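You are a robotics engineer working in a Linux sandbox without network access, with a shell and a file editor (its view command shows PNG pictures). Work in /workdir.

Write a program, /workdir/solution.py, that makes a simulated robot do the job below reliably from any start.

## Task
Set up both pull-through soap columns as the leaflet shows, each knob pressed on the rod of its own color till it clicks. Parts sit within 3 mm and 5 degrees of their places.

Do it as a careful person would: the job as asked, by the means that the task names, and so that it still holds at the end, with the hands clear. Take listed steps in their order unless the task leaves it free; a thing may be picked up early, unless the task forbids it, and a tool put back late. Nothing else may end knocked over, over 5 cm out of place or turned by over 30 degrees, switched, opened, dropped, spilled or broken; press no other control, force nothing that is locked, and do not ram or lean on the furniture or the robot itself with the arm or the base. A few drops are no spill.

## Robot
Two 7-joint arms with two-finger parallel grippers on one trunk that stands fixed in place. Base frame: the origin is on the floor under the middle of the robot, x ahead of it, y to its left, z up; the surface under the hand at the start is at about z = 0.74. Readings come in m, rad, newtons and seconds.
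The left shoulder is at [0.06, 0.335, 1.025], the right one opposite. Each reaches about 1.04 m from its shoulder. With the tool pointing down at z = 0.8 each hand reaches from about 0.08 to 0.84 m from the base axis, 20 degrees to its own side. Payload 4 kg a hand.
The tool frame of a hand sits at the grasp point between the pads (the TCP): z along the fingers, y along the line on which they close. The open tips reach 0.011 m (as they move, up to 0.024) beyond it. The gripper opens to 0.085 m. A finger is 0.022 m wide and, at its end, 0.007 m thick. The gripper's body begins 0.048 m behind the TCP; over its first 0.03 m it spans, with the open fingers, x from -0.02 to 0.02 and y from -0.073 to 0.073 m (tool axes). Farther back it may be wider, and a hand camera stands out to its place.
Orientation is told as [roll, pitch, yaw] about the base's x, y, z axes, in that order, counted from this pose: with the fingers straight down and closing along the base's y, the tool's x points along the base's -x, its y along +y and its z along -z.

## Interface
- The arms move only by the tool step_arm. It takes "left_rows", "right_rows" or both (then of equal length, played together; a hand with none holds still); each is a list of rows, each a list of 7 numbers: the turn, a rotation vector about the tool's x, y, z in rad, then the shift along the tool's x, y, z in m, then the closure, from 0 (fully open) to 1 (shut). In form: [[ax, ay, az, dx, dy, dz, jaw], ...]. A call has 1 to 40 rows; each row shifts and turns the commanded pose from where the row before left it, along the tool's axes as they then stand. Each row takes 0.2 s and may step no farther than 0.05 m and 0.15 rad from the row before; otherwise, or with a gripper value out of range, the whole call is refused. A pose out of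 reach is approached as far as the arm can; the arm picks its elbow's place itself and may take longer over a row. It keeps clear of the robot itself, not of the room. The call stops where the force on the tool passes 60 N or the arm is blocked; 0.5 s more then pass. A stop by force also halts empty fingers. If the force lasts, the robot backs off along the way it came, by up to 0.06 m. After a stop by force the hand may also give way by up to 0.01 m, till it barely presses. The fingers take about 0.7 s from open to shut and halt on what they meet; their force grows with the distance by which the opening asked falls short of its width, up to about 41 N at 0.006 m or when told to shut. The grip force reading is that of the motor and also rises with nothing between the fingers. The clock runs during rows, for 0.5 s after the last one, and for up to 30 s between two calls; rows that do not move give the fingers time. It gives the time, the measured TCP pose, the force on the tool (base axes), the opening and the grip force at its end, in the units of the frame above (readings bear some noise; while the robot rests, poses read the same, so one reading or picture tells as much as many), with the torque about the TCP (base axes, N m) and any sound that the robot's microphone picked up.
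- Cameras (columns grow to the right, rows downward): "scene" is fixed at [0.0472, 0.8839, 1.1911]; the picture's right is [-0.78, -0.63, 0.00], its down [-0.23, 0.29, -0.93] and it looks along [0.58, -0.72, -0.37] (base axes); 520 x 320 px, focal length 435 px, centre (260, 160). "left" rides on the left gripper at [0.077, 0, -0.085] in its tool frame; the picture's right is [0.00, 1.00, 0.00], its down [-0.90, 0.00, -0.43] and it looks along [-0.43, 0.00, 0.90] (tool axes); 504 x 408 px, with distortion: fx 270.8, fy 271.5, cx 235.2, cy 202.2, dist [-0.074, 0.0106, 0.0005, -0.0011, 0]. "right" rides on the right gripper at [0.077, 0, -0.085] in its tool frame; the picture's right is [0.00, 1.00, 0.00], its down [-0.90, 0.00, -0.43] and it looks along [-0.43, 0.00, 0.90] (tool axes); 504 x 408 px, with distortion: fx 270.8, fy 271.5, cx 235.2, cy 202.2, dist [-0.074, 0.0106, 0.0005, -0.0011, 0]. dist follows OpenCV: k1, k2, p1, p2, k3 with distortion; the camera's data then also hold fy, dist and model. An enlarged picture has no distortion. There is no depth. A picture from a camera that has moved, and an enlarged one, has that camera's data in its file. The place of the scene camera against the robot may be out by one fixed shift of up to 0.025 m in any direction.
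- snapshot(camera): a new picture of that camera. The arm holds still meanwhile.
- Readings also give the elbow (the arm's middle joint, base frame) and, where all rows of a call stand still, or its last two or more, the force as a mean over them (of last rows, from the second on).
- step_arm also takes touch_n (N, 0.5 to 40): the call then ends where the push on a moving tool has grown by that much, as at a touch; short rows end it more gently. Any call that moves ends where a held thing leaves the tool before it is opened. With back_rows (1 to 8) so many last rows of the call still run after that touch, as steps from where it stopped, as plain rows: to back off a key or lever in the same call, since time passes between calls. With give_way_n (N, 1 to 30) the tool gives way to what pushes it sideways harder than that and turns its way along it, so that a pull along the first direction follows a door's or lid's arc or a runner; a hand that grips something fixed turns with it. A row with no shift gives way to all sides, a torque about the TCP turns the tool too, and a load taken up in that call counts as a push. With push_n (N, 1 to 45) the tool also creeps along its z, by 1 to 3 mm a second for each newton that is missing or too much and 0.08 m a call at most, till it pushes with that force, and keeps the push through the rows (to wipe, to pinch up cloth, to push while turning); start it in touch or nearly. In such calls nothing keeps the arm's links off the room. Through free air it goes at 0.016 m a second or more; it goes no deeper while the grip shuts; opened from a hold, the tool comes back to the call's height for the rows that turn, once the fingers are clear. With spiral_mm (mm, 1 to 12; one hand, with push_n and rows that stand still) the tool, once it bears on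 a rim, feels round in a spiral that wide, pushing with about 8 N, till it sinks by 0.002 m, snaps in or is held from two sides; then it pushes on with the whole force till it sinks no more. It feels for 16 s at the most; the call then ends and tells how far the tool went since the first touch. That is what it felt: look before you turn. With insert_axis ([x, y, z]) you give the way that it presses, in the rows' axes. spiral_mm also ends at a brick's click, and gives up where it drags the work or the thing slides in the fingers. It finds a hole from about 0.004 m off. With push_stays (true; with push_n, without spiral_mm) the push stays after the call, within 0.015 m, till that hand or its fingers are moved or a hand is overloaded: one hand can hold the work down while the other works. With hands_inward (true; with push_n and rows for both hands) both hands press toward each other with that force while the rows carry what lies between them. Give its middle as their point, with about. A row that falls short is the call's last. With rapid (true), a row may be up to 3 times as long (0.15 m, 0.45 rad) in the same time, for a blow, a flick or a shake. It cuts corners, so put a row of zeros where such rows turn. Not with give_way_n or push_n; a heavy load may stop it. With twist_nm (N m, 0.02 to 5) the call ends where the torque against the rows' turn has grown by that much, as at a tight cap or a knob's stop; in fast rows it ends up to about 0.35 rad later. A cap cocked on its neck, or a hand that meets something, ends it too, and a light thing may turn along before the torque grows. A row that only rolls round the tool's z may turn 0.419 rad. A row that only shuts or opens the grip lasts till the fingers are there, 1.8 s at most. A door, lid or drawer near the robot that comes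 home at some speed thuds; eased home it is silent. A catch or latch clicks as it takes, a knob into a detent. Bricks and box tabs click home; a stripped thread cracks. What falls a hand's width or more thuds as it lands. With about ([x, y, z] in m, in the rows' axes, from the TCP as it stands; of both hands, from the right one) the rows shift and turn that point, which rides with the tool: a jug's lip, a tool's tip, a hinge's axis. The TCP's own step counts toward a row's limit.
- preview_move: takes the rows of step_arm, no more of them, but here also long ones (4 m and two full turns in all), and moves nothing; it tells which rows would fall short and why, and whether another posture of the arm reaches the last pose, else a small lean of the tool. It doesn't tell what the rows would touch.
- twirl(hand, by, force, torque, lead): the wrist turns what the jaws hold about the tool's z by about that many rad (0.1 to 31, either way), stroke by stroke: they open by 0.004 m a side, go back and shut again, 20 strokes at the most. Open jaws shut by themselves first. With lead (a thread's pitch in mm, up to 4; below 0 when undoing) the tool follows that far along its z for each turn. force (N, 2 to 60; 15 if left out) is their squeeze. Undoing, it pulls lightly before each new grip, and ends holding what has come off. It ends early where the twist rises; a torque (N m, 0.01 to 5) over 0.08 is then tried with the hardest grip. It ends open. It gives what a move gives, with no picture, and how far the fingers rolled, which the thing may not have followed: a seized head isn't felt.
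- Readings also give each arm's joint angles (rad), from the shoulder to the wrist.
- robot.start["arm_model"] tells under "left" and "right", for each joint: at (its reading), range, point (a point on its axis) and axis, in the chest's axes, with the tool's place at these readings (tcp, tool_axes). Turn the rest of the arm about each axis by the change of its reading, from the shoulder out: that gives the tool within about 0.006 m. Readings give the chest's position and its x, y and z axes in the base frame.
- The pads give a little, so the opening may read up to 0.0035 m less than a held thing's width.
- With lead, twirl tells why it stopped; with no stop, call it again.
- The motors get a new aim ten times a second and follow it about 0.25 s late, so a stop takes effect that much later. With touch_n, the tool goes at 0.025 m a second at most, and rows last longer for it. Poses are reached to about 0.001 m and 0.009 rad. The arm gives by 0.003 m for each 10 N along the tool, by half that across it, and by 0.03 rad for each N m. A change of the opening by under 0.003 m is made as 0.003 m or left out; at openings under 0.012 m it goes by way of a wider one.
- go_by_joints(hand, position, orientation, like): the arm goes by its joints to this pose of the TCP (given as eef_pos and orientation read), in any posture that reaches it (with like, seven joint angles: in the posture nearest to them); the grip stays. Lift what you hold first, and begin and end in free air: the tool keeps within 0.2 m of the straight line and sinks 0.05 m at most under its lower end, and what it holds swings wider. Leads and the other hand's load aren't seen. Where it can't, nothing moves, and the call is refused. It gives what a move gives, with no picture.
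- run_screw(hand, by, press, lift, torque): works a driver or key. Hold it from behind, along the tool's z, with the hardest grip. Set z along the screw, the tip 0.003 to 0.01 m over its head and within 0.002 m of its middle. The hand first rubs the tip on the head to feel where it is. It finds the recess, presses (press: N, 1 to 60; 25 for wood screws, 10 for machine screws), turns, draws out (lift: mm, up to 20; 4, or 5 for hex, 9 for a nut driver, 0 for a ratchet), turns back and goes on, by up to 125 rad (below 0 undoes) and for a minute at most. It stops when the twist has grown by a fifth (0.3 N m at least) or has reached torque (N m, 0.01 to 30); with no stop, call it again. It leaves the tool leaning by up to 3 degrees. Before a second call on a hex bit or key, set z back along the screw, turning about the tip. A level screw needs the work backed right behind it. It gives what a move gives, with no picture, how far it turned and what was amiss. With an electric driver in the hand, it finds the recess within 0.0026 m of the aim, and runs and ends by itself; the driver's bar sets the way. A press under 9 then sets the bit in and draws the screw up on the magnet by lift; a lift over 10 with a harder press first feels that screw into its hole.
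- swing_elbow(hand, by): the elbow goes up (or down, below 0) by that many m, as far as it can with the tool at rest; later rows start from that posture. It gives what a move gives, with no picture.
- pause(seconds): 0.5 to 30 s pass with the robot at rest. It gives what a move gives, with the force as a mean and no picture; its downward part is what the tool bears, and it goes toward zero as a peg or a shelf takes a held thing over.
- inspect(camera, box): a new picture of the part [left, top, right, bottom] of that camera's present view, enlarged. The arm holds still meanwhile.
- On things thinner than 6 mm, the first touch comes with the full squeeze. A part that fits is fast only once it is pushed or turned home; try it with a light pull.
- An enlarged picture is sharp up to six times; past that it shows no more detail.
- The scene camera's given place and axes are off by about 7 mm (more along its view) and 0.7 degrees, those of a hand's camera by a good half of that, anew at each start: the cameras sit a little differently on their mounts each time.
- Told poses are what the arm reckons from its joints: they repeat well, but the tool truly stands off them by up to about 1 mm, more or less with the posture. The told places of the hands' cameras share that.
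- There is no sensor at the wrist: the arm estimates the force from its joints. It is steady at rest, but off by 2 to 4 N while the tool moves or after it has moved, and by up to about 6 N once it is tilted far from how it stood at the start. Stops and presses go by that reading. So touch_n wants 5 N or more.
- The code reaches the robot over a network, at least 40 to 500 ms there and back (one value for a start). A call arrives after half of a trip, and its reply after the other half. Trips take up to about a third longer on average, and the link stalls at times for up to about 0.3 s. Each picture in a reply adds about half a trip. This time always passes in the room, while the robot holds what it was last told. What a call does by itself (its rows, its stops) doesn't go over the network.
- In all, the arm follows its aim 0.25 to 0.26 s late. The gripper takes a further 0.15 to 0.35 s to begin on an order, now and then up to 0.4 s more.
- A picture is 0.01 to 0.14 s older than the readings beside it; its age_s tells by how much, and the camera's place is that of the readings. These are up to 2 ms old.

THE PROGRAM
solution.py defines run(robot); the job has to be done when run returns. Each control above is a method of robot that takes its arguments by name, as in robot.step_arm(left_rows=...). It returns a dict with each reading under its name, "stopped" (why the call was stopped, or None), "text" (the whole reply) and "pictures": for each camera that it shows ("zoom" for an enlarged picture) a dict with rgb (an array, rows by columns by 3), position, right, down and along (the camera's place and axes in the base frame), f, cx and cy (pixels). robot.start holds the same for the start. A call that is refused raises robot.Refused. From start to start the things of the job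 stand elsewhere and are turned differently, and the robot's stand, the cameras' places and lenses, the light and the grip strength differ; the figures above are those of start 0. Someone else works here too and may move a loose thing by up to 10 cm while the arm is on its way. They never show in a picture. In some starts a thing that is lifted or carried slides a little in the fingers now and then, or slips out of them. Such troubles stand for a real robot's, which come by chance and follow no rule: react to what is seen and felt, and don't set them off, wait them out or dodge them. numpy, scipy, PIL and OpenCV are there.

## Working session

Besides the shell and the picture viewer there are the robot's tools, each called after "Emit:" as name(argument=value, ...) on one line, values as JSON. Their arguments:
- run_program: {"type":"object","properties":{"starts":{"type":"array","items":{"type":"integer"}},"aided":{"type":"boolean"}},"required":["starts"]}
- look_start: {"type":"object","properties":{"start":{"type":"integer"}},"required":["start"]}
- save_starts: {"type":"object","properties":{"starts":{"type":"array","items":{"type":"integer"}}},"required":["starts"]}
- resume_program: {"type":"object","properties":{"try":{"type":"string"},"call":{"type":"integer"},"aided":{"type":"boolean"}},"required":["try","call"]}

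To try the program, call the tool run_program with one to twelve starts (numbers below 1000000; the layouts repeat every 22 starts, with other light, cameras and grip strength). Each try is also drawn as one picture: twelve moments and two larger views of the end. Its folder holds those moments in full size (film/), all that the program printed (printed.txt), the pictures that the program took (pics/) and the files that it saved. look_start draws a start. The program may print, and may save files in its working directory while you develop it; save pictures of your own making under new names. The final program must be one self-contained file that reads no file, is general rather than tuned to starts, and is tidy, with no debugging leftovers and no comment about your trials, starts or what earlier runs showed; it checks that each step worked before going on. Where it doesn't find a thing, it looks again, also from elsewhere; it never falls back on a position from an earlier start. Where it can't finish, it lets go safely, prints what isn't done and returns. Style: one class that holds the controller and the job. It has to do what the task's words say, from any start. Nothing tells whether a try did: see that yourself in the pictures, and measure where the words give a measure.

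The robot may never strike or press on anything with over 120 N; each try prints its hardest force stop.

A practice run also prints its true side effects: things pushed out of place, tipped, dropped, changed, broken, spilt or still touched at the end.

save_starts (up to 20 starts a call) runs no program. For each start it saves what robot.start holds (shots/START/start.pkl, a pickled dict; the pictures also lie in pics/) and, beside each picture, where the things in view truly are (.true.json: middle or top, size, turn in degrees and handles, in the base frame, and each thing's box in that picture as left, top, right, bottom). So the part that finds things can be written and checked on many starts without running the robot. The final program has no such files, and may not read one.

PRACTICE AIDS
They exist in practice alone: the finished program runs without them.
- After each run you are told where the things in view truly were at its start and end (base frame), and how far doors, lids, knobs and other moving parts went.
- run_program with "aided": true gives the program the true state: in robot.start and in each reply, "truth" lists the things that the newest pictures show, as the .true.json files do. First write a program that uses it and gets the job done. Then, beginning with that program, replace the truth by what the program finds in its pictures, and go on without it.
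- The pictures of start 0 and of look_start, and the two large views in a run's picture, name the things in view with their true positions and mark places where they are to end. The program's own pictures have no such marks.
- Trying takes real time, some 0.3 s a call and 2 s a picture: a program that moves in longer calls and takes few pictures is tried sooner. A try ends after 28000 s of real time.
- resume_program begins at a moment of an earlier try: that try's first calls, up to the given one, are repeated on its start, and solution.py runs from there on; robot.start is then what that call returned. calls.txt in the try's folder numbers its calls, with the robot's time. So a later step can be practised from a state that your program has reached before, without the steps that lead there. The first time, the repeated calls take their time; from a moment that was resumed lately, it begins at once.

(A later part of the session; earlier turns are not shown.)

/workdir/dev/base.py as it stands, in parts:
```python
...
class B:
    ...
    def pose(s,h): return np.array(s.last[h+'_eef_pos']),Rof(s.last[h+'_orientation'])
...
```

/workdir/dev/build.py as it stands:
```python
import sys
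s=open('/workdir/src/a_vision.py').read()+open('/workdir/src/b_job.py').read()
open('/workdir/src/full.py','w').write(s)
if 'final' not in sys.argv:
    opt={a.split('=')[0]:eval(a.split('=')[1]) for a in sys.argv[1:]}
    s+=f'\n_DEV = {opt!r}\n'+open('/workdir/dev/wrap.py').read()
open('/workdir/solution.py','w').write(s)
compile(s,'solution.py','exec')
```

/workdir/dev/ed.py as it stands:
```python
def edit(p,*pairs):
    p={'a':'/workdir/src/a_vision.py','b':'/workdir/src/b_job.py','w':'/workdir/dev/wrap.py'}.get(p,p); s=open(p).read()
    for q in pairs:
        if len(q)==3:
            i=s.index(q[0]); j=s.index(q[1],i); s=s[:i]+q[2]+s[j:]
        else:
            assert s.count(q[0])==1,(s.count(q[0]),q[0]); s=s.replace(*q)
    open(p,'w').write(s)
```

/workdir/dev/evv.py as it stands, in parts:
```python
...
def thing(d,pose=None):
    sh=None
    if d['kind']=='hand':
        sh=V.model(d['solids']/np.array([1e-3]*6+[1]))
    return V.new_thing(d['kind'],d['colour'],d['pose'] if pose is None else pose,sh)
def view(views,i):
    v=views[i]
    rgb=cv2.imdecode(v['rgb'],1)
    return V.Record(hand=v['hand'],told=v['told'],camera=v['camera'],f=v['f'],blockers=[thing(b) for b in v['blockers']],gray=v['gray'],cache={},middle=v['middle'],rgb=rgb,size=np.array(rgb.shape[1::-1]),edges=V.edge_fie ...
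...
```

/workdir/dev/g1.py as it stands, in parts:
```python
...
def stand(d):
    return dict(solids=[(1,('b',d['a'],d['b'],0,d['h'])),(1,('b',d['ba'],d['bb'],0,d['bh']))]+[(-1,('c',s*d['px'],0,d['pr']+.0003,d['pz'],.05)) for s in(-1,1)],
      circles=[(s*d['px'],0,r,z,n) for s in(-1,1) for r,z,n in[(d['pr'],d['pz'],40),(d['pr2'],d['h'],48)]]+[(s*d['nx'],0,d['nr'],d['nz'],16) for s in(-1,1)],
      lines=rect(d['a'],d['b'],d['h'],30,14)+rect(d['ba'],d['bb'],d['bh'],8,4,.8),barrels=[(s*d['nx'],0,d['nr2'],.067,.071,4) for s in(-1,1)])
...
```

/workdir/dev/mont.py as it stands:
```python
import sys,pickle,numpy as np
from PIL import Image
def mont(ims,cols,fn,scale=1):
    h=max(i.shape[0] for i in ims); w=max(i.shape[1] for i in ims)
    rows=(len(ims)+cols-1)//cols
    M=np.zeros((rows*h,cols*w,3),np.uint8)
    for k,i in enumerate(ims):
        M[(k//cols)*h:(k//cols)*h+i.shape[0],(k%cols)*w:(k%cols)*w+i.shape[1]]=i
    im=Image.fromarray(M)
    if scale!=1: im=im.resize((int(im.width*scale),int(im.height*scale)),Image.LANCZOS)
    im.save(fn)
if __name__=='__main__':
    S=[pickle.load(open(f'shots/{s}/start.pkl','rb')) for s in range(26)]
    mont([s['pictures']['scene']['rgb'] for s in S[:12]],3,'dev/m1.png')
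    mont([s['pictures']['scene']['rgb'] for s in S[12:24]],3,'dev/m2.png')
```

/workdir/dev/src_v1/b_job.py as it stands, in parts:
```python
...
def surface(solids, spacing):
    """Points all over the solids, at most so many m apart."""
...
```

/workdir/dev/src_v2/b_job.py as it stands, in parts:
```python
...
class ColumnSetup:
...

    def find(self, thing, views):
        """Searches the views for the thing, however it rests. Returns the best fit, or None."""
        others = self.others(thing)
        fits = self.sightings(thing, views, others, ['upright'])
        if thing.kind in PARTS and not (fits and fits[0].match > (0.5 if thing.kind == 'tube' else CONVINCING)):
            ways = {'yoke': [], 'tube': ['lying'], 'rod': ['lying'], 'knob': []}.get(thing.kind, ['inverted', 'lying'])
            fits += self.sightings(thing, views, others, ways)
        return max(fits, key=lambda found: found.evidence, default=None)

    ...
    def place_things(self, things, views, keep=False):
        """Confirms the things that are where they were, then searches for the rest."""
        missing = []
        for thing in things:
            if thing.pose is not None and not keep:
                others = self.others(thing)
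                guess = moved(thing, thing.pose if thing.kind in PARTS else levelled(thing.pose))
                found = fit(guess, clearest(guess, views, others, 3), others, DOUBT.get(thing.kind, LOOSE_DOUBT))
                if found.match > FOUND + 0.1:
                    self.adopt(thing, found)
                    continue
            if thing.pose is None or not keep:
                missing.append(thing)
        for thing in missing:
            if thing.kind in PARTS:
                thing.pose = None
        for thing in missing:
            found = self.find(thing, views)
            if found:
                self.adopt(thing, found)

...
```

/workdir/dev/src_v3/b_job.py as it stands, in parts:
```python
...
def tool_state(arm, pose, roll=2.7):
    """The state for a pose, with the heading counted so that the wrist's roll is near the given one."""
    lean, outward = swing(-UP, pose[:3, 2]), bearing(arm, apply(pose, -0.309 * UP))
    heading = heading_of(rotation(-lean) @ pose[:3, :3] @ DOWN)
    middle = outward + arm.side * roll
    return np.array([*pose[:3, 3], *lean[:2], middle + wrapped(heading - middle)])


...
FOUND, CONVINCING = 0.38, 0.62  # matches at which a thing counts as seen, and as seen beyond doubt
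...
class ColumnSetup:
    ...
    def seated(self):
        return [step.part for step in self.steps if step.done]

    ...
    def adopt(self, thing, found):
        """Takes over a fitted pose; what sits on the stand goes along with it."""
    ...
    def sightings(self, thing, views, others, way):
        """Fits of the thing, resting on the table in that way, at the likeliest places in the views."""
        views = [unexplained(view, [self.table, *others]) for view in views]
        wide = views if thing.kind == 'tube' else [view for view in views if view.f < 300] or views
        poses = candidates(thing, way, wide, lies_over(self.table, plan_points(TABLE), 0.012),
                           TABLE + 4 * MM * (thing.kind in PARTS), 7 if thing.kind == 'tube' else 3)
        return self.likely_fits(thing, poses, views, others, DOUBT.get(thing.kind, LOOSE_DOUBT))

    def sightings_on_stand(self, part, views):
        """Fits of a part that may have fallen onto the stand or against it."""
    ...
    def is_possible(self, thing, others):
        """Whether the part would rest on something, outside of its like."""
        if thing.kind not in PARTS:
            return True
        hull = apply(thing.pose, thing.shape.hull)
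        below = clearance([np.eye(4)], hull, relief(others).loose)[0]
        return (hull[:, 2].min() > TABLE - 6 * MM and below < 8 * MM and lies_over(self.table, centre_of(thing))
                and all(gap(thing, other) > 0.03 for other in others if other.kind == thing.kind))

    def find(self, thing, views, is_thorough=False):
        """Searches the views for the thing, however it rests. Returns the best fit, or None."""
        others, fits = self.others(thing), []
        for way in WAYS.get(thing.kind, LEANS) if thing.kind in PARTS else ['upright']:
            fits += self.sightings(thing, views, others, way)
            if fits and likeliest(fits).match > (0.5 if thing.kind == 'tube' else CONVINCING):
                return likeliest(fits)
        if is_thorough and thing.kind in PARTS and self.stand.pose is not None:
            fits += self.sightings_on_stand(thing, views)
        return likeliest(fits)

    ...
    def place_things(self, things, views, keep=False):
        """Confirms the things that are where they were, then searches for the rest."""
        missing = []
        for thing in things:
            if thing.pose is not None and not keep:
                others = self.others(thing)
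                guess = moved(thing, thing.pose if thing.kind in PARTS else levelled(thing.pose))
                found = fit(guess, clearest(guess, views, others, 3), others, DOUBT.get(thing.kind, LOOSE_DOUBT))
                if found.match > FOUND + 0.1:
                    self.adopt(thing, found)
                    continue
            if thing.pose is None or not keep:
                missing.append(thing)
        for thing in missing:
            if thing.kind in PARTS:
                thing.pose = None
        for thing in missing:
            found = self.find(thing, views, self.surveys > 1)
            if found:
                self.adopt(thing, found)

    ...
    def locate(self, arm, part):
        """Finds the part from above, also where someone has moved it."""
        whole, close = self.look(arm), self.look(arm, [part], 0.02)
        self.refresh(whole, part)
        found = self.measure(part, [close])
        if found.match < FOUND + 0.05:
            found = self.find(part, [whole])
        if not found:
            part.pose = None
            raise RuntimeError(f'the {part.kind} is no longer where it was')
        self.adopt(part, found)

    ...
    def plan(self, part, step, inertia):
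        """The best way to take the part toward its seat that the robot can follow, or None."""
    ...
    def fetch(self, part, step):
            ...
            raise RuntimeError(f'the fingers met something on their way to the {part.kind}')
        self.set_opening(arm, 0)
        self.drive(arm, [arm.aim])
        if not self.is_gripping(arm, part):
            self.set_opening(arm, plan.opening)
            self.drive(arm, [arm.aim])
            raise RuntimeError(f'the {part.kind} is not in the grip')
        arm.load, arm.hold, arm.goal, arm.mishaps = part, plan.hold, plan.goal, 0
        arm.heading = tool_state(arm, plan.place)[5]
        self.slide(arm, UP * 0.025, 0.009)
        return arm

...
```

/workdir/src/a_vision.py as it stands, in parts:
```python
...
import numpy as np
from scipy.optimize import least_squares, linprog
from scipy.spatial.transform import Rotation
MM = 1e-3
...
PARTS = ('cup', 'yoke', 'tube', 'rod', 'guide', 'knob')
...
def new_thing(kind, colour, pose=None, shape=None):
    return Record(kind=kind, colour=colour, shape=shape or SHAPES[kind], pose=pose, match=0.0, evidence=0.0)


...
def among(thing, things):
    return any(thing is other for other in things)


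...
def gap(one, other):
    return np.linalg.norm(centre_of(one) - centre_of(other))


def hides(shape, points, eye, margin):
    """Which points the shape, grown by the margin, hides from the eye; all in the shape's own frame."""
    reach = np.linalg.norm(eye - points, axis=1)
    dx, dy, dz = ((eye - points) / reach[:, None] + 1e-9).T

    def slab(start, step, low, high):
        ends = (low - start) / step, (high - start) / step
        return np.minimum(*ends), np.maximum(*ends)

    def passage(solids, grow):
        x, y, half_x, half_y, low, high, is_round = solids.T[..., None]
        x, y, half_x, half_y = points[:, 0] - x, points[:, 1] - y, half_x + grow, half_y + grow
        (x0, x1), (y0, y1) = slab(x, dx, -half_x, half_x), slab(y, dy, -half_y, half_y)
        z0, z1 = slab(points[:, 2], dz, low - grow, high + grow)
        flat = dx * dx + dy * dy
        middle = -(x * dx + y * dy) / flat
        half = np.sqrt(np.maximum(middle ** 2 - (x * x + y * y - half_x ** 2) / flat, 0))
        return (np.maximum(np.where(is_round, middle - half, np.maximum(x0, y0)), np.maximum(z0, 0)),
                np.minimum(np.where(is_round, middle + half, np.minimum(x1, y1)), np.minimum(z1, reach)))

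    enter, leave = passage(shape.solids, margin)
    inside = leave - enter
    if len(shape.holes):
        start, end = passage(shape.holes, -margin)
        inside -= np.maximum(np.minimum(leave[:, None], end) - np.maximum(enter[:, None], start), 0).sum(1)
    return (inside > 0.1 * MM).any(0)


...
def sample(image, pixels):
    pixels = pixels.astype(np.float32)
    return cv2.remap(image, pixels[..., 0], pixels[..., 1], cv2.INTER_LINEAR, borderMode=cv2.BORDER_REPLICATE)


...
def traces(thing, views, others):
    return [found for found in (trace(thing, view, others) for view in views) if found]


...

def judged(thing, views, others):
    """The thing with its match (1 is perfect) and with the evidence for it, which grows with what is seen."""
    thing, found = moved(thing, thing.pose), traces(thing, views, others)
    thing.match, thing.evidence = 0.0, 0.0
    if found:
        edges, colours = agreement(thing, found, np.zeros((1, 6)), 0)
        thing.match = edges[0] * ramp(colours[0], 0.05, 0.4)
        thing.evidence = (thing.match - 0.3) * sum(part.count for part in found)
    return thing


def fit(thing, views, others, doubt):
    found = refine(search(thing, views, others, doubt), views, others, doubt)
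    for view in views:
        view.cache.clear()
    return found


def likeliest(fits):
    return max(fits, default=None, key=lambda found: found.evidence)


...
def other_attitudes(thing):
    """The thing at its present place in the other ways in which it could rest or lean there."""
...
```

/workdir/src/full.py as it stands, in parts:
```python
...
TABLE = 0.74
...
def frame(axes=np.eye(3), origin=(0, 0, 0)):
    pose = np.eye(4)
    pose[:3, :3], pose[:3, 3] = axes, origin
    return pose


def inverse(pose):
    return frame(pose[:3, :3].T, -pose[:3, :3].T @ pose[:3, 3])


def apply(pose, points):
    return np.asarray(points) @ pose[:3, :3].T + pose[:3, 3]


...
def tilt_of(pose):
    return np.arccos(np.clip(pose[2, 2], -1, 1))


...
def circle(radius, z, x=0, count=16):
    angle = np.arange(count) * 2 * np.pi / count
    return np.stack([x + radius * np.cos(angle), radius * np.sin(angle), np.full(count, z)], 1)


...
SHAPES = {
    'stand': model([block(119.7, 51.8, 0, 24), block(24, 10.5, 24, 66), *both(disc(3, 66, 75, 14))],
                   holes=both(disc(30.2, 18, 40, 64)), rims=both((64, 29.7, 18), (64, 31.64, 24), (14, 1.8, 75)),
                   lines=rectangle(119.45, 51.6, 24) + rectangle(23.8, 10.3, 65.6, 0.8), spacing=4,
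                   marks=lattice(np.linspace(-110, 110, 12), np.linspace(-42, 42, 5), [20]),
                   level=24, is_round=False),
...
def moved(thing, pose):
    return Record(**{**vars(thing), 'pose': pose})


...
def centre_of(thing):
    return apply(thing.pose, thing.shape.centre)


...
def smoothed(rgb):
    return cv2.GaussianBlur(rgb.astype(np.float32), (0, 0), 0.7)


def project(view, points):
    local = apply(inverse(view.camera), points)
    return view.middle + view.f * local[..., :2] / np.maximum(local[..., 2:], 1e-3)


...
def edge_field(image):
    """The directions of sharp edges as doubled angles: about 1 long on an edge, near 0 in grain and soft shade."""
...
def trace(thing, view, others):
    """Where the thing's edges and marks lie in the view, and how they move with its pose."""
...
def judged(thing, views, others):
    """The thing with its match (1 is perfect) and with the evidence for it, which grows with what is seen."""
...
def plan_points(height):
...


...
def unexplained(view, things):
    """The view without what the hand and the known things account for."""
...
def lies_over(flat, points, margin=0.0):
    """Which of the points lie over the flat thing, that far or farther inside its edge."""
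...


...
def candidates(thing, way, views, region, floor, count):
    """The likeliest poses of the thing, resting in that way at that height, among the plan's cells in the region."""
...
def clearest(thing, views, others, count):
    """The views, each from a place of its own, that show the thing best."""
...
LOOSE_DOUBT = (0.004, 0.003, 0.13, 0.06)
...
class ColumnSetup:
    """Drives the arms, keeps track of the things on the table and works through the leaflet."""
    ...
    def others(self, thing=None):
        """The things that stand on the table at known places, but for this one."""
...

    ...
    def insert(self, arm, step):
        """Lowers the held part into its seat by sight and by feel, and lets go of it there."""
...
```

```bash
cd /workdir && python - <<'E'
import sys; sys.path.insert(0,'dev')
from ed import edit
edit('b',("""            best = likeliest([best] + [fit(guess, views, others, LOOSE_DOUBT) for guess in other_attitudes(part)])
""","""            rival = likeliest([fit(guess, views, others, LOOSE_DOUBT) for guess in other_attitudes(part)])
            best = rival if rival.evidence > best.evidence + 3 else best
"""))
E
python dev/build.py >/dev/null; ls runs/013_start4 runs/013_start9; cat dev/t9.py; grep -E "tube|TROUBLE" runs/013_start9/log.txt | head -30 | cut -c1-150
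```

```text
runs/013_start4:
calls.txt
ev.pkl
film
film.png
log.txt
pics
printed.txt
solution.py
survey10.pkl
survey11.pkl
survey12.pkl
survey13.pkl
survey14.pkl
survey2.pkl
survey3.pkl
survey4.pkl
survey5.pkl
survey6.pkl
survey7.pkl
survey8.pkl
survey9.pkl

runs/013_start9:
calls.txt
ev.pkl
film
film.png
log.txt
pics
printed.txt
solution.py
survey10.pkl
survey11.pkl
survey12.pkl
survey13.pkl
survey2.pkl
survey3.pkl
survey4.pkl
survey5.pkl
survey6.pkl
survey7.pkl
survey8.pkl
survey9.pkl
import sys,time,pickle,resource; sys.path[:0]=['/workdir/dev','/workdir/src']
import full as V
from full import *
import evv
ev,views=evv.load('011_start8')
def view(i):
    v=views[i]; rgb=cv2.imdecode(v['rgb'],1)
    return Record(hand=v['hand'],told=v['told'],camera=v['camera'],f=v['f'],blockers=[evv.thing(b) for b in v['blockers']],gray=v['gray'],cache={},middle=v['middle'],rgb=rgb,size=np.array(rgb.shape[1::-1]),edges=edge_field(smoothed(rgb)),novel=True)
e=[e for e in ev if e['start']['kind']=='tube' and 250<e['clock']<330 and e['who']=='sightings'][0]
others=[evv.thing(o) for o in e['others']]
ids=[i for i in views if 60<=i<=84]; print(ids)
W=[view(i) for i in ids]
j=ColumnSetup.__new__(ColumnSetup); j.table=table_top(W); t=new_thing('tube',None)
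for way in ('upright','lying'):
    t0=time.time(); f=j.sightings(t,W,others,way); print(way,[(centre_of(x).round(3).tolist(),round(float(x.match),2)) for x in f],time.time()-t0)
print(resource.getrusage(0).ru_maxrss//1024)
from mont import mont
W=[view(i) for i in ids if i>=63]
U=[unexplained(v,[j.table,*others]) for v in W]
L=table_plan(U,TABLE+.03,None)
best=np.zeros(PLAN_SIZE)
for ax in attitudes('tube','lying'):
    best=np.maximum(best,response(t.shape,resting(t.shape,ax,UP*(TABLE+.004)),TABLE+.03,L))
c=tuple(np.rint(to_cells([.408,.194])).astype(int)); print(best.max(),best[c[0]-5:c[0]+5,c[1]-5:c[1]+5].max())
for p in candidates(t,'lying',U,1,TABLE+.004,5):
    g=moved(t,p); f=fit(g,clearest(g,U,others,3),others,LOOSE_DOUBT); print(centre_of(g).round(3),centre_of(f).round(3),round(f.match,2))
ims=[np.clip(np.dstack([np.hypot(L[0],L[1])*400]*3),0,255).astype(np.uint8)[:400,200:680],np.clip(np.dstack([best*1000]*3),0,255).astype(np.uint8)[:400,200:680]]
ims+= [view(i).rgb for i in (63,64,72,75)]
mont(ims,3,'dev/m.png',1)
for h in (0,):
  g=moved(t,resting(t.shape,rotation(UP*np.radians(78))@rotation([0,1.57,0]),np.array([.408,.194,.74])))
  for v in clearest(g,U,others,6):
    f=fit(g,[v],others,LOOSE_DOUBT); print(v.hand,round(v.f),centre_of(f).round(3),round(f.match,2))
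  f=fit(g,clearest(g,U,others,3),others,LOOSE_DOUBT); print(centre_of(f).round(3),f.match)
  91.3 find tube m0.44 [633.1, -362.1, 746.3] t0.2 h-0.0 [7.6s ev69]
  91.3 find tube NONE [7.3s ev83]
 132.3 find tube NONE [7.1s ev98]
   tube None m0.50 [632.7, -362.4, 746.4] t0.2 h-0.0
   tube None m0.00 None [63.6s ev108]
 209.7 find tube m0.44 [483.3, -112.9, 763.6] t65.4 h99.0 [23.6s ev194]
 243.7 find tube m0.40 [488.5, -51.8, 748.5] t29.5 h-3.1 [24.7s ev227]
   tube None m0.53 [632.3, -362.0, 746.5] t0.3 h-0.0
   tube None m0.40 [488.5, -51.8, 748.5] t29.5 h-3.1 [57.1s ev236]
 340.6 === advance tube None 1 real 751
 347.1 plan tube right cost 1.37 lean 0 open 69 roll 1.3->1.3 seat [0.4s ev289]
 350.6 measure tube m0.61 [511.6, -52.9, 758.2] t34.4 h-2.0 ERR [-144, 300, 4] tilt 0 [0.7s ev297]
 350.6 plan tube right cost 3.79 lean 30 open 69 roll 3.4->4.3 seat [0.9s ev297]
 359.7 measure tube m0.69 [481.6, -62.5, 736.8] t0.1 h1.2 ERR [-149, 298, -9] tilt 0 [0.5s ev306]
 359.7 TROUBLE RuntimeError('no hand can take the tube from where it is')
 364.4 === advance tube None 1 real 780
 401.4 find tube m0.41 [607.4, -97.9, 786.0] t83.8 h101.4 [25.3s ev352]
 436.1 find tube NONE [25.9s ev385]
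   tube None m0.41 None
   tube None m0.57 [483.3, -72.7, 729.2] t5.2 h0.8 [59.7s ev392]
 467.5 measure tube m0.56 [474.6, -65.8, 741.8] t0.1 h3.6 ERR [-156, 295, -4] tilt 0 [0.9s ev401]
 467.5 TROUBLE RuntimeError('no hand can take the tube from where it is')
 467.5 === advance tube None 1 real 973
 506.5 find tube m0.40 [607.3, -47.5, 767.9] t24.0 h1.3 [26.5s ev446]
 541.0 find tube NONE [27.4s ev479]
   tube None m0.40 None
   tube None m0.54 [491.0, -60.8, 734.6] t10.7 h3.1 [62.0s ev486]
 573.2 measure tube m0.53 [475.1, -65.1, 741.9] t0.2 h2.4 ERR [-156, 296, -4] tilt 0 [0.8s ev496]
 573.2 TROUBLE RuntimeError('no hand can take the tube from where it is')
 573.2 === advance tube None 1 real 1167
```

```bash
cd /workdir && cat > dev/sv.py <<'E'
import sys,time,pickle; sys.path[:0]=['/workdir/dev','/workdir/src']
import full as V
from full import *
from mont import mont
def load(run,k):
    d=pickle.load(open(f'/workdir/runs/{run}/survey{k}.pkl','rb'))
    for v in d['views']:
        v.rgb=cv2.imdecode(v.rgb,1); v.edges=edge_field(smoothed(v.rgb)); v.cache={}
    j=ColumnSetup.__new__(ColumnSetup); j.things=d['things']; j.table=d['table']; j.steps=d['steps']; j.surveys=k
    for t in j.things: t.shape=SHAPES[t.kind]
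    j.leaflet,j.stand=j.things[:2]
    j.arms=[Record(name=n,side=s,load=None,shoulder=np.array([0.06,0.335*s,1.025])) for n,s in(('left',1),('right',-1))]
    return j,d['views'],d['truth']
def crop(vw,c,half,n=300,t=None,others=()):
    u=project(vw,np.array(c)[None])[0]; d=apply(inverse(vw.camera),np.array(c))[2]; h=half*vw.f/d
    M=np.array([[2*h/n,0,u[0]-h],[0,2*h/n,u[1]-h]])
    im=cv2.warpAffine(vw.rgb,M,(n,n),flags=cv2.INTER_CUBIC|cv2.WARP_INVERSE_MAP)
    p=t and trace(t,vw,others)
    if p:
        for q in (p.pixels[:p.count]-(u-h))*n/2/h: cv2.circle(im,(int(q[0]*16),int(q[1]*16)),10,(0,255,0),-1,cv2.LINE_AA,4)
    return im
E
cat > dev/u1.py <<'E'
from sv import *
ims=[]
for run,c in (('013_start9',(0.437,0.413,0.791)),('013_start4',(0.437,0.319,0.791))):
    j,views,truth=load(run,2)
    t=[t for t in j.things if t.kind=='tube'][0]; others=[o for o in j.others() if o.kind!='tube']
    g=moved(t,frame(origin=np.array(c)-[0,0,.045]))
    vs=clearest(g,views,others,4)
    f=fit(g,vs[:3],others,LOOSE_DOUBT); print(run,centre_of(f).round(3),np.degrees(tilt_of(f.pose)),f.match,[round(judged(f,[v],others).match,2) for v in vs],[round(v.f) for v in vs])
    U=[unexplained(v,[j.table,*others]) for v in views]
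    print([centre_of(moved(t,p)).round(3).tolist() for p in candidates(t,'upright',U,lies_over(j.table,plan_points(TABLE),0.012),TABLE+0.004,7)])
    ims+=[crop(v,c,0.07,320) for v in vs]
mont(ims,4,'dev/m.png',1)
E
OMP_NUM_THREADS=1 python dev/u1.py
```

```text
013_start9 [0.436 0.414 0.792] 0.2432515237832409 0.3441632979212203 [np.float64(0.33), np.float64(0.35), np.float64(0.38), np.float64(0.38)] [447, 452, 243, 243]
[[0.632, -0.362, 0.789], [0.94, -0.448, 0.789], [0.436, 0.414, 0.789], [0.94, 0.226, 0.789], [0.416, 0.404, 0.789], [0.934, 0.452, 0.789], [0.976, 0.232, 0.789]]
013_start4 [0.438 0.32  0.787] 8.56940054425522 0.39042486896728784 [np.float64(0.41), np.float64(0.37)] [452, 447]
[[0.468, -0.384, 0.789], [0.436, 0.326, 0.789], [0.452, -0.34, 0.789], [0.44, -0.376, 0.789], [0.94, -0.442, 0.789], [0.938, 0.232, 0.789], [0.726, -0.578, 0.789]]
```

View /workdir/dev/m.png

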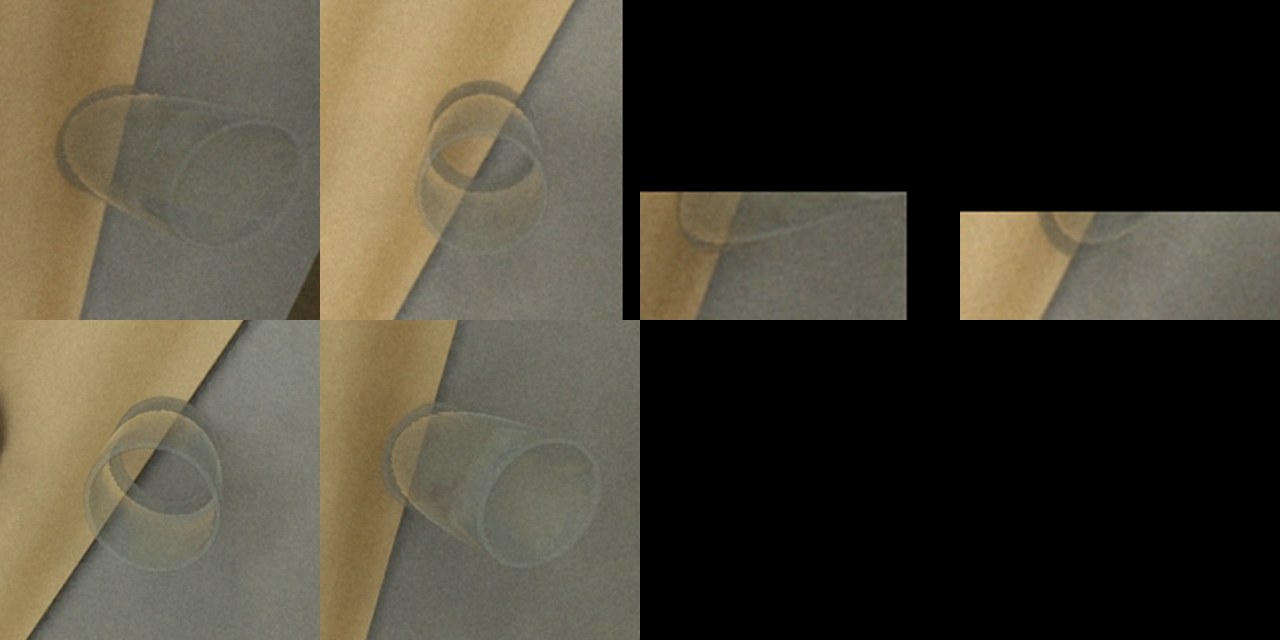

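```bash
cd /workdir && cat > dev/u2.py <<'E'
import sys,glob,pickle
sys.path[:0]=['/workdir/src','/workdir/dev']
import evv,numpy as np, full as V
from scipy.ndimage import uniform_filter1d
out=[]
for p in sorted(glob.glob('runs/01[1-3]_*/ev.pkl')):
    run=p.split('/')[1]
    ev,views=evv.load(run)
    tr={tuple(t['centre']) for e in ev for t in e.get('truth',[]) if 'tube' in t['name']}
    import json
    n=int(run.split('start')[1])%22
    for q in glob.glob(f'shots/{n}/pics/*.true.json'):
        d=json.load(open(q)); d=d if isinstance(d,list) else d.get('things',d)
        tr|={tuple(t.get('centre') or t.get('middle')) for t in d if 'tube' in t['name']}
    tr=np.array(list(tr)); C={}
    for i,e in enumerate(ev):
        if e['start']['kind']!='tube' or e['match']<0.2 or not e['views']: continue
        if len(C)>30: C={}
        vs=[C.get(k) or C.setdefault(k,evv.view(views,k)) for k in e['views']]
        t=evv.thing(e['start'],e['pose']); oth=[evv.thing(o) for o in e['others']]
        if e['who']=='measure_load':
            for v in vs: v.blockers=v.blockers[:1]
        A=[]
        for part in V.traces(t,vs,oth):
            f=V.sample(part.view.edges,part.pixels[None,:part.count])[0]; A.append((f*part.doubled).sum(1))
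        if not A: continue
        d=np.linalg.norm(tr-V.centre_of(t),axis=1).min()
        out.append(dict(run=run,i=i,who=e['who'],m=e['match'],A=A,d=d,tilt=np.degrees(V.tilt_of(t.pose)),c=V.centre_of(t),ds=np.linalg.norm((V.centre_of(t)-[o for o in oth if o.kind=='stand'][0].pose[:3,3])[:2]) if any(o.kind=='stand' for o in oth) else 1))
pickle.dump(out,open('/tmp/tubes.pkl','wb')); print(len(out))
E
OMP_NUM_THREADS=1 python dev/u2.py; cat > dev/u3.py <<'E'
import pickle,numpy as np
from scipy.ndimage import uniform_filter1d
import matplotlib; matplotlib.use('Agg')
E
python dev/u3.py 2>&1 | tail -1; cat > dev/u3.py <<'E'
import pickle,numpy as np
from scipy.ndimage import uniform_filter1d
T=pickle.load(open('/tmp/tubes.pkl','rb'))
def cov(A,n=9,s=0.25): return np.hstack([np.clip(uniform_filter1d(a,n)/s,-1,1) for a in A]).mean()
for who in sorted({t['who'] for t in T}):
    for lab,sel in (('true',lambda t:t['d']<0.005),('near',lambda t:0.005<=t['d']<0.03),('false',lambda t:t['d']>=0.03 and t['ds']>0.15),('onstand',lambda t:t['d']>=0.03 and t['ds']<=0.15)):
        S=[t for t in T if t['who']==who and sel(t)]
        if not S: continue
        q=lambda x:np.percentile(x,[0,10,50,90,100]).round(2)
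        print(who[:12],lab,len(S),'m',q([t['m'] for t in S]),'cov',q([cov(t['A']) for t in S]),'n',q([sum(map(len,t['A'])) for t in S])[[0,2]])
E
python dev/u3.py
```

```text
1341
ModuleNotFoundError: No module named 'matplotlib'
at_rest true 89 m [0.47 0.53 0.68 0.81 0.88] cov [0.92 0.96 0.99 1.   1.  ] n [157. 199.]
at_rest near 2 m [0.2  0.2  0.21 0.21 0.21] cov [0.41 0.41 0.41 0.42 0.42] n [588. 588.]
at_rest false 2 m [0.48 0.53 0.71 0.9  0.94] cov [0.54 0.58 0.77 0.95 1.  ] n [103. 217.]
at_rest onstand 23 m [0.27 0.36 0.51 0.56 0.69] cov [0.47 0.56 0.89 0.93 0.99] n [107. 111.]
confirm true 29 m [0.56 0.6  0.71 0.81 0.85] cov [0.95 0.97 1.   1.   1.  ] n [125. 129.]
entries true 49 m [0.71 0.8  0.87 0.9  0.93] cov [1. 1. 1. 1. 1.] n [ 71. 132.]
likely_fits true 85 m [0.21 0.29 0.43 0.65 0.75] cov [0.51 0.61 0.91 0.99 1.  ] n [242. 516.]
likely_fits near 13 m [0.2  0.21 0.24 0.33 0.79] cov [0.37 0.38 0.44 0.65 1.  ] n [110. 455.]
likely_fits false 67 m [0.2  0.21 0.29 0.46 0.66] cov [0.24 0.3  0.49 0.69 0.93] n [ 33. 305.]
likely_fits onstand 268 m [0.2  0.23 0.35 0.53 0.65] cov [0.11 0.43 0.61 0.84 0.98] n [ 41.  295.5]
measure true 140 m [0.47 0.58 0.7  0.8  0.9 ] cov [0.93 0.96 1.   1.   1.  ] n [157. 193.]
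measure near 37 m [0.28 0.36 0.44 0.55 0.77] cov [0.67 0.71 0.79 0.98 1.  ] n [142. 195.]
measure false 5 m [0.36 0.41 0.5  0.5  0.51] cov [0.49 0.52 0.57 0.6  0.6 ] n [183. 184.]
measure onstand 156 m [0.28 0.44 0.52 0.57 0.68] cov [0.72 0.82 0.89 0.96 1.  ] n [ 67. 109.]
measure_load true 134 m [0.25 0.33 0.54 0.63 0.73] cov [0.54 0.73 0.91 0.98 1.  ] n [153. 165.]
measure_load near 101 m [0.2  0.25 0.38 0.49 0.61] cov [0.52 0.6  0.72 0.85 0.91] n [153. 169.]
place_things true 50 m [0.38 0.46 0.53 0.61 0.74] cov [0.89 0.94 0.97 0.99 1.  ] n [421. 552.]
place_things near 1 m [0.54 0.54 0.54 0.54 0.54] cov [0.9 0.9 0.9 0.9 0.9] n [176. 176.]
place_things onstand 33 m [0.29 0.39 0.53 0.67 0.75] cov [0.47 0.62 0.87 0.97 1.  ] n [181. 285.]
refresh true 16 m [0.47 0.56 0.7  0.79 0.84] cov [0.96 0.98 1.   1.   1.  ] n [ 70. 157.]
refresh near 8 m [0.36 0.38 0.46 0.61 0.66] cov [0.7  0.81 0.88 0.97 1.  ] n [139. 157.]
refresh onstand 1 m [0.9 0.9 0.9 0.9 0.9] cov [1. 1. 1. 1. 1.] n [110. 110.]
sightings true 16 m [0.45 0.46 0.59 0.65 0.71] cov [0.83 0.88 0.95 0.99 0.99] n [360. 536.]
sightings near 3 m [0.31 0.31 0.32 0.32 0.32] cov [0.59 0.59 0.59 0.68 0.7 ] n [163. 460.]
sightings false 13 m [0.2  0.21 0.25 0.63 0.87] cov [0.35 0.41 0.69 0.91 0.92] n [109. 161.]
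```

```bash
cd /workdir && python - <<'E'
import sys; sys.path.insert(0,'dev')
from ed import edit
edit('a',
("from scipy.optimize import","from scipy.ndimage import uniform_filter1d\nfrom scipy.optimize import"),
("def judged(thing, views, others):",'''def support(found):
    """The share of the traced outlines that has an edge along it, however faint."""
    along = [(sample(part.view.edges, part.pixels[None, :part.count])[0] * part.doubled).sum(1) for part in found]
    return np.clip(uniform_filter1d(np.hstack(along), 9) / 0.25, -1, 1).mean()


def judged(thing, views, others):'''),
("""        thing.evidence = (thing.match - 0.3)""","""        if thing.kind == 'tube':
            thing.match = 0.3 * thing.match + 0.55 * support(found) ** 3
        thing.evidence = (thing.match - 0.3)"""),
("def hides(shape, points, eye, margin):",'''def overlap(one, other, depth):
    """The share of one thing's surface that lies inside the other thing by more than that depth."""
    def within(solids, inset):
        x, y, half_x, half_y, low, high, is_round = solids.T[..., None]
        x, y = abs(points[:, 0] - x), abs(points[:, 1] - y)
        beyond = np.where(is_round, np.hypot(x, y) - half_x, np.maximum(x - half_x, y - half_y))
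        return (np.maximum(beyond, np.maximum(low - points[:, 2], points[:, 2] - high)) < -inset).any(0)

    points = apply(inverse(other.pose) @ one.pose, surface(one.shape.solids, 6 * MM))
    return (within(other.shape.solids, depth) & ~within(other.shape.holes, -depth)).mean()


def hides(shape, points, eye, margin):'''),
("pose=pose, match=0.0, evidence=0.0)","pose=pose, match=0.0, evidence=0.0,\n                  was_lifted=False)"),
)
edit('b',
('''        """Whether the part would rest on something, outside of its like."""''','''        """Whether the part would rest on something, outside of the other things."""'''),
("""                and all(gap(thing, other) > 0.03 for other in others if other.kind == thing.kind))""",
"""                and all(gap(thing, other) > 0.03 for other in others if other.kind == thing.kind)
                and all(overlap(thing, other, 3 * MM) < 0.02 for other in others if gap(thing, other) < 0.3))"""),
("def find(self, thing, views, is_thorough=False):","def find(self, thing, views):"),
("if is_thorough and thing.kind in PARTS and self.stand.pose is not None:","if thing.was_lifted and self.stand.pose is not None:"),
("found = self.find(thing, views, self.surveys > 1)","found = self.find(thing, views)"),
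("""        if found.match < FOUND + 0.05:
            found = self.find(part, [whole])""","""        if found.match < FOUND + 0.05 or not self.is_possible(found, self.others(part)):
            found = self.find(part, [whole])"""),
("""        arm.heading = tool_state(arm, plan.place)[5]
        self.slide""","""        arm.heading, part.was_lifted = tool_state(arm, plan.place)[5], True
        self.slide"""),
("if fits and likeliest(fits).match > (0.5 if thing.kind == 'tube' else CONVINCING):","if fits and likeliest(fits).match > CONVINCING:"),
)
E
grep -n "view.f > 300" -B3 -A8 src/b_job.py | head -30; python dev/build.py > /dev/null; cat > dev/u4.py <<'E'
from sv import *
for a in sys.argv[1:]:
    run,k=a.split(':'); j,views,truth=load(run,int(k))
    for t in j.things:
        t.was_lifted=False
        if t.kind=='tube' and not among(t,j.seated()): t.pose=None
    for t in j.things:
        if t.kind=='tube' and t.pose is None:
            t0=time.time(); others=j.others(t)
            for way in ('upright','lying'):
                V.FOUND=0.1; F=j.sightings(t,views,others,way); V.FOUND=0.38
                print(run,way,[(centre_of(f).round(3).tolist(),int(np.degrees(tilt_of(f.pose))),round(float(f.match),2)) for f in F])
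            V.FOUND=0.25; F=j.sightings_on_stand(t,views);V.FOUND=0.38; print('  stand',[(centre_of(f).round(3).tolist(),int(np.degrees(tilt_of(f.pose))),round(float(f.match),2)) for f in F])
            f=j.find(t,views)
            if f: j.adopt(t,f)
E
OMP_NUM_THREADS=1 python dev/u4.py 013_start9:4 > /tmp/a.txt & OMP_NUM_THREADS=1 python dev/u4.py 013_start4:4 > /tmp/b.txt; wait; cat /tmp/a.txt /tmp/b.txt
```

```text
395-        """Fits of a part that may have fallen onto the stand or against it."""
396-        others = self.others(part)
397-        views = [unexplained(view, [self.table, *(other for other in others if not among(other, [self.stand, *self.seated()]))])
398:                 for view in views if view.f > 300]
399-        region = lies_over(self.stand, plan_points(TABLE), -0.05)
400-        poses = [pose for way in WAYS.get(part.kind, LEANS) for rise in (12, 36, 70, 112)
401-                 for pose in candidates(part, way, views, region, TABLE + rise * MM, 2)]
402-        seats = [self.seat(step) for step in self.steps if step.kind == part.kind and not step.done]
403-        return (self.likely_fits(part, poses, views, others, FALLEN_DOUBT)
404-                + self.likely_fits(part, seats, views, others, LOOSE_DOUBT))
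405-
406-    def likely_fits(self, thing, poses, views, others, doubt):
013_start9 upright [([0.634, -0.363, 0.788], 1, 0.46), ([0.436, 0.414, 0.792], 0, 0.55)]
013_start9 lying [([0.648, -0.347, 0.769], 91, 0.1)]
  stand [([0.466, -0.074, 0.844], 25, 0.27), ([0.602, -0.054, 0.846], 20, 0.36), ([0.474, -0.068, 0.82], 55, 0.26), ([0.467, -0.055, 0.825], 33, 0.31)]
013_start9 upright [([0.634, -0.363, 0.788], 1, 0.46)]
013_start9 lying [([0.648, -0.347, 0.769], 91, 0.1)]
  stand [([0.466, -0.074, 0.844], 25, 0.27), ([0.602, -0.054, 0.846], 20, 0.36), ([0.474, -0.068, 0.82], 55, 0.26), ([0.467, -0.055, 0.825], 33, 0.31)]
013_start4 upright [([0.468, -0.383, 0.789], 0, 0.69), ([0.436, 0.319, 0.789], 11, 0.51), ([0.457, -0.326, 0.791], 4, 0.1), ([0.463, -0.381, 0.79], 17, 0.12)]
013_start4 lying []
  stand [([0.517, -0.035, 0.817], 24, 0.31)]
013_start4 upright [([0.436, 0.319, 0.789], 11, 0.51)]
013_start4 lying []
  stand [([0.517, -0.035, 0.817], 24, 0.31)]
```

```bash
cd /workdir && cat > dev/u3.py <<'E'
import pickle,numpy as np
from scipy.ndimage import uniform_filter1d
T=pickle.load(open('/tmp/tubes.pkl','rb'))
N=lambda t:sum(map(len,t['A']))
tr=[t for t in T if t['who'] in('place_things','sightings') and t['d']<0.005]
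fa=[t for t in T if t['who'] in('likely_fits','sightings') and t['d']>0.03 and t['ds']>0.15 and N(t)>200]
st=[t for t in T if t['who'] in('likely_fits',) and t['d']>0.03 and t['ds']<=0.15 and N(t)>300]
ml=[t for t in T if t['who']=='measure_load' and t['d']<0.003]
for n in (7,9,13):
  for s in (0.25,0.18,0.12):
    def m(t,k=1):
        a=np.hstack(t['A'])*k; return 0.3*a.mean()+0.55*np.clip(uniform_filter1d(a,n)/s,-1,1).mean()**3
    q=lambda x,p:np.percentile(x,p).round(2)
    print(n,s,'true',q([m(t) for t in tr],[0,10,50]),'fainter',q([m(t,0.7) for t in tr],[0,10]),'false',q([m(t) for t in fa],[50,90,100]),'stand',q([m(t) for t in st],[50,90,100]),'hand',q([m(t) for t in ml],[10,50,90]))
E
python dev/u3.py
```

```text
7 0.25 true [0.46 0.58 0.67] fainter [0.35 0.47] false [0.13 0.3  0.43] stand [0.19 0.27 0.39] hand [0.35 0.58 0.71]
7 0.18 true [0.49 0.61 0.69] fainter [0.41 0.53] false [0.14 0.32 0.46] stand [0.19 0.28 0.42] hand [0.37 0.6  0.73]
7 0.12 true [0.51 0.64 0.7 ] fainter [0.45 0.57] false [0.14 0.34 0.48] stand [0.2  0.29 0.46] hand [0.41 0.61 0.73]
9 0.25 true [0.47 0.59 0.68] fainter [0.38 0.48] false [0.14 0.32 0.45] stand [0.2  0.29 0.41] hand [0.37 0.61 0.72]
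9 0.18 true [0.5  0.63 0.69] fainter [0.43 0.54] false [0.15 0.34 0.48] stand [0.21 0.3  0.45] hand [0.4  0.63 0.73]
9 0.12 true [0.53 0.65 0.7 ] fainter [0.46 0.58] false [0.16 0.36 0.51] stand [0.21 0.31 0.49] hand [0.45 0.65 0.74]
13 0.25 true [0.5  0.62 0.69] fainter [0.41 0.5 ] false [0.14 0.36 0.49] stand [0.22 0.33 0.45] hand [0.41 0.63 0.74]
13 0.18 true [0.54 0.66 0.7 ] fainter [0.45 0.56] false [0.16 0.38 0.52] stand [0.23 0.35 0.5 ] hand [0.46 0.66 0.74]
13 0.12 true [0.57 0.67 0.71] fainter [0.5  0.61] false [0.18 0.4  0.55] stand [0.24 0.37 0.57] hand [0.51 0.68 0.74]
```

```bash
cd /workdir && sed -i 's|np.hstack(along), 9) / 0.25, -1, 1)|np.hstack(along), 9) / 0.15, -1, 1)|' src/a_vision.py && python dev/build.py && sed -i 's/^import full as V/import full as V/' dev/mock.py && OMP_NUM_THREADS=1 timeout 500 python dev/mock.py 15 16 2>&1 | tail -12 | cut -c1-200; python -m pyflakes src/full.py 2>&1 | head
```

```text
Both columns are set up.
15 cR0/0.0 cL0/0.0 yL12/0.8 tL0/0.1 tR0/0.0 rR0/0.0 rL0/0.4 gL0/0.2 gR0/0.2 kR0/0.7 kR58*/2.3 kL0/1.1 sim 309 cpu 11 reach 0.713
Both columns are set up.
16 cR12/1.2 cL0/0.0 yL12/1.5 tL0/0.0 tR12/0.8 rR12/0.8 rL0/0.0 gL0/0.0 gR12/0.8 kR12/1.5 kR90*/1.1 kR58*/1.1 kL0/0.6 sim 339 cpu 15 reach 0.712
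python3.13: No module named pyflakes
```

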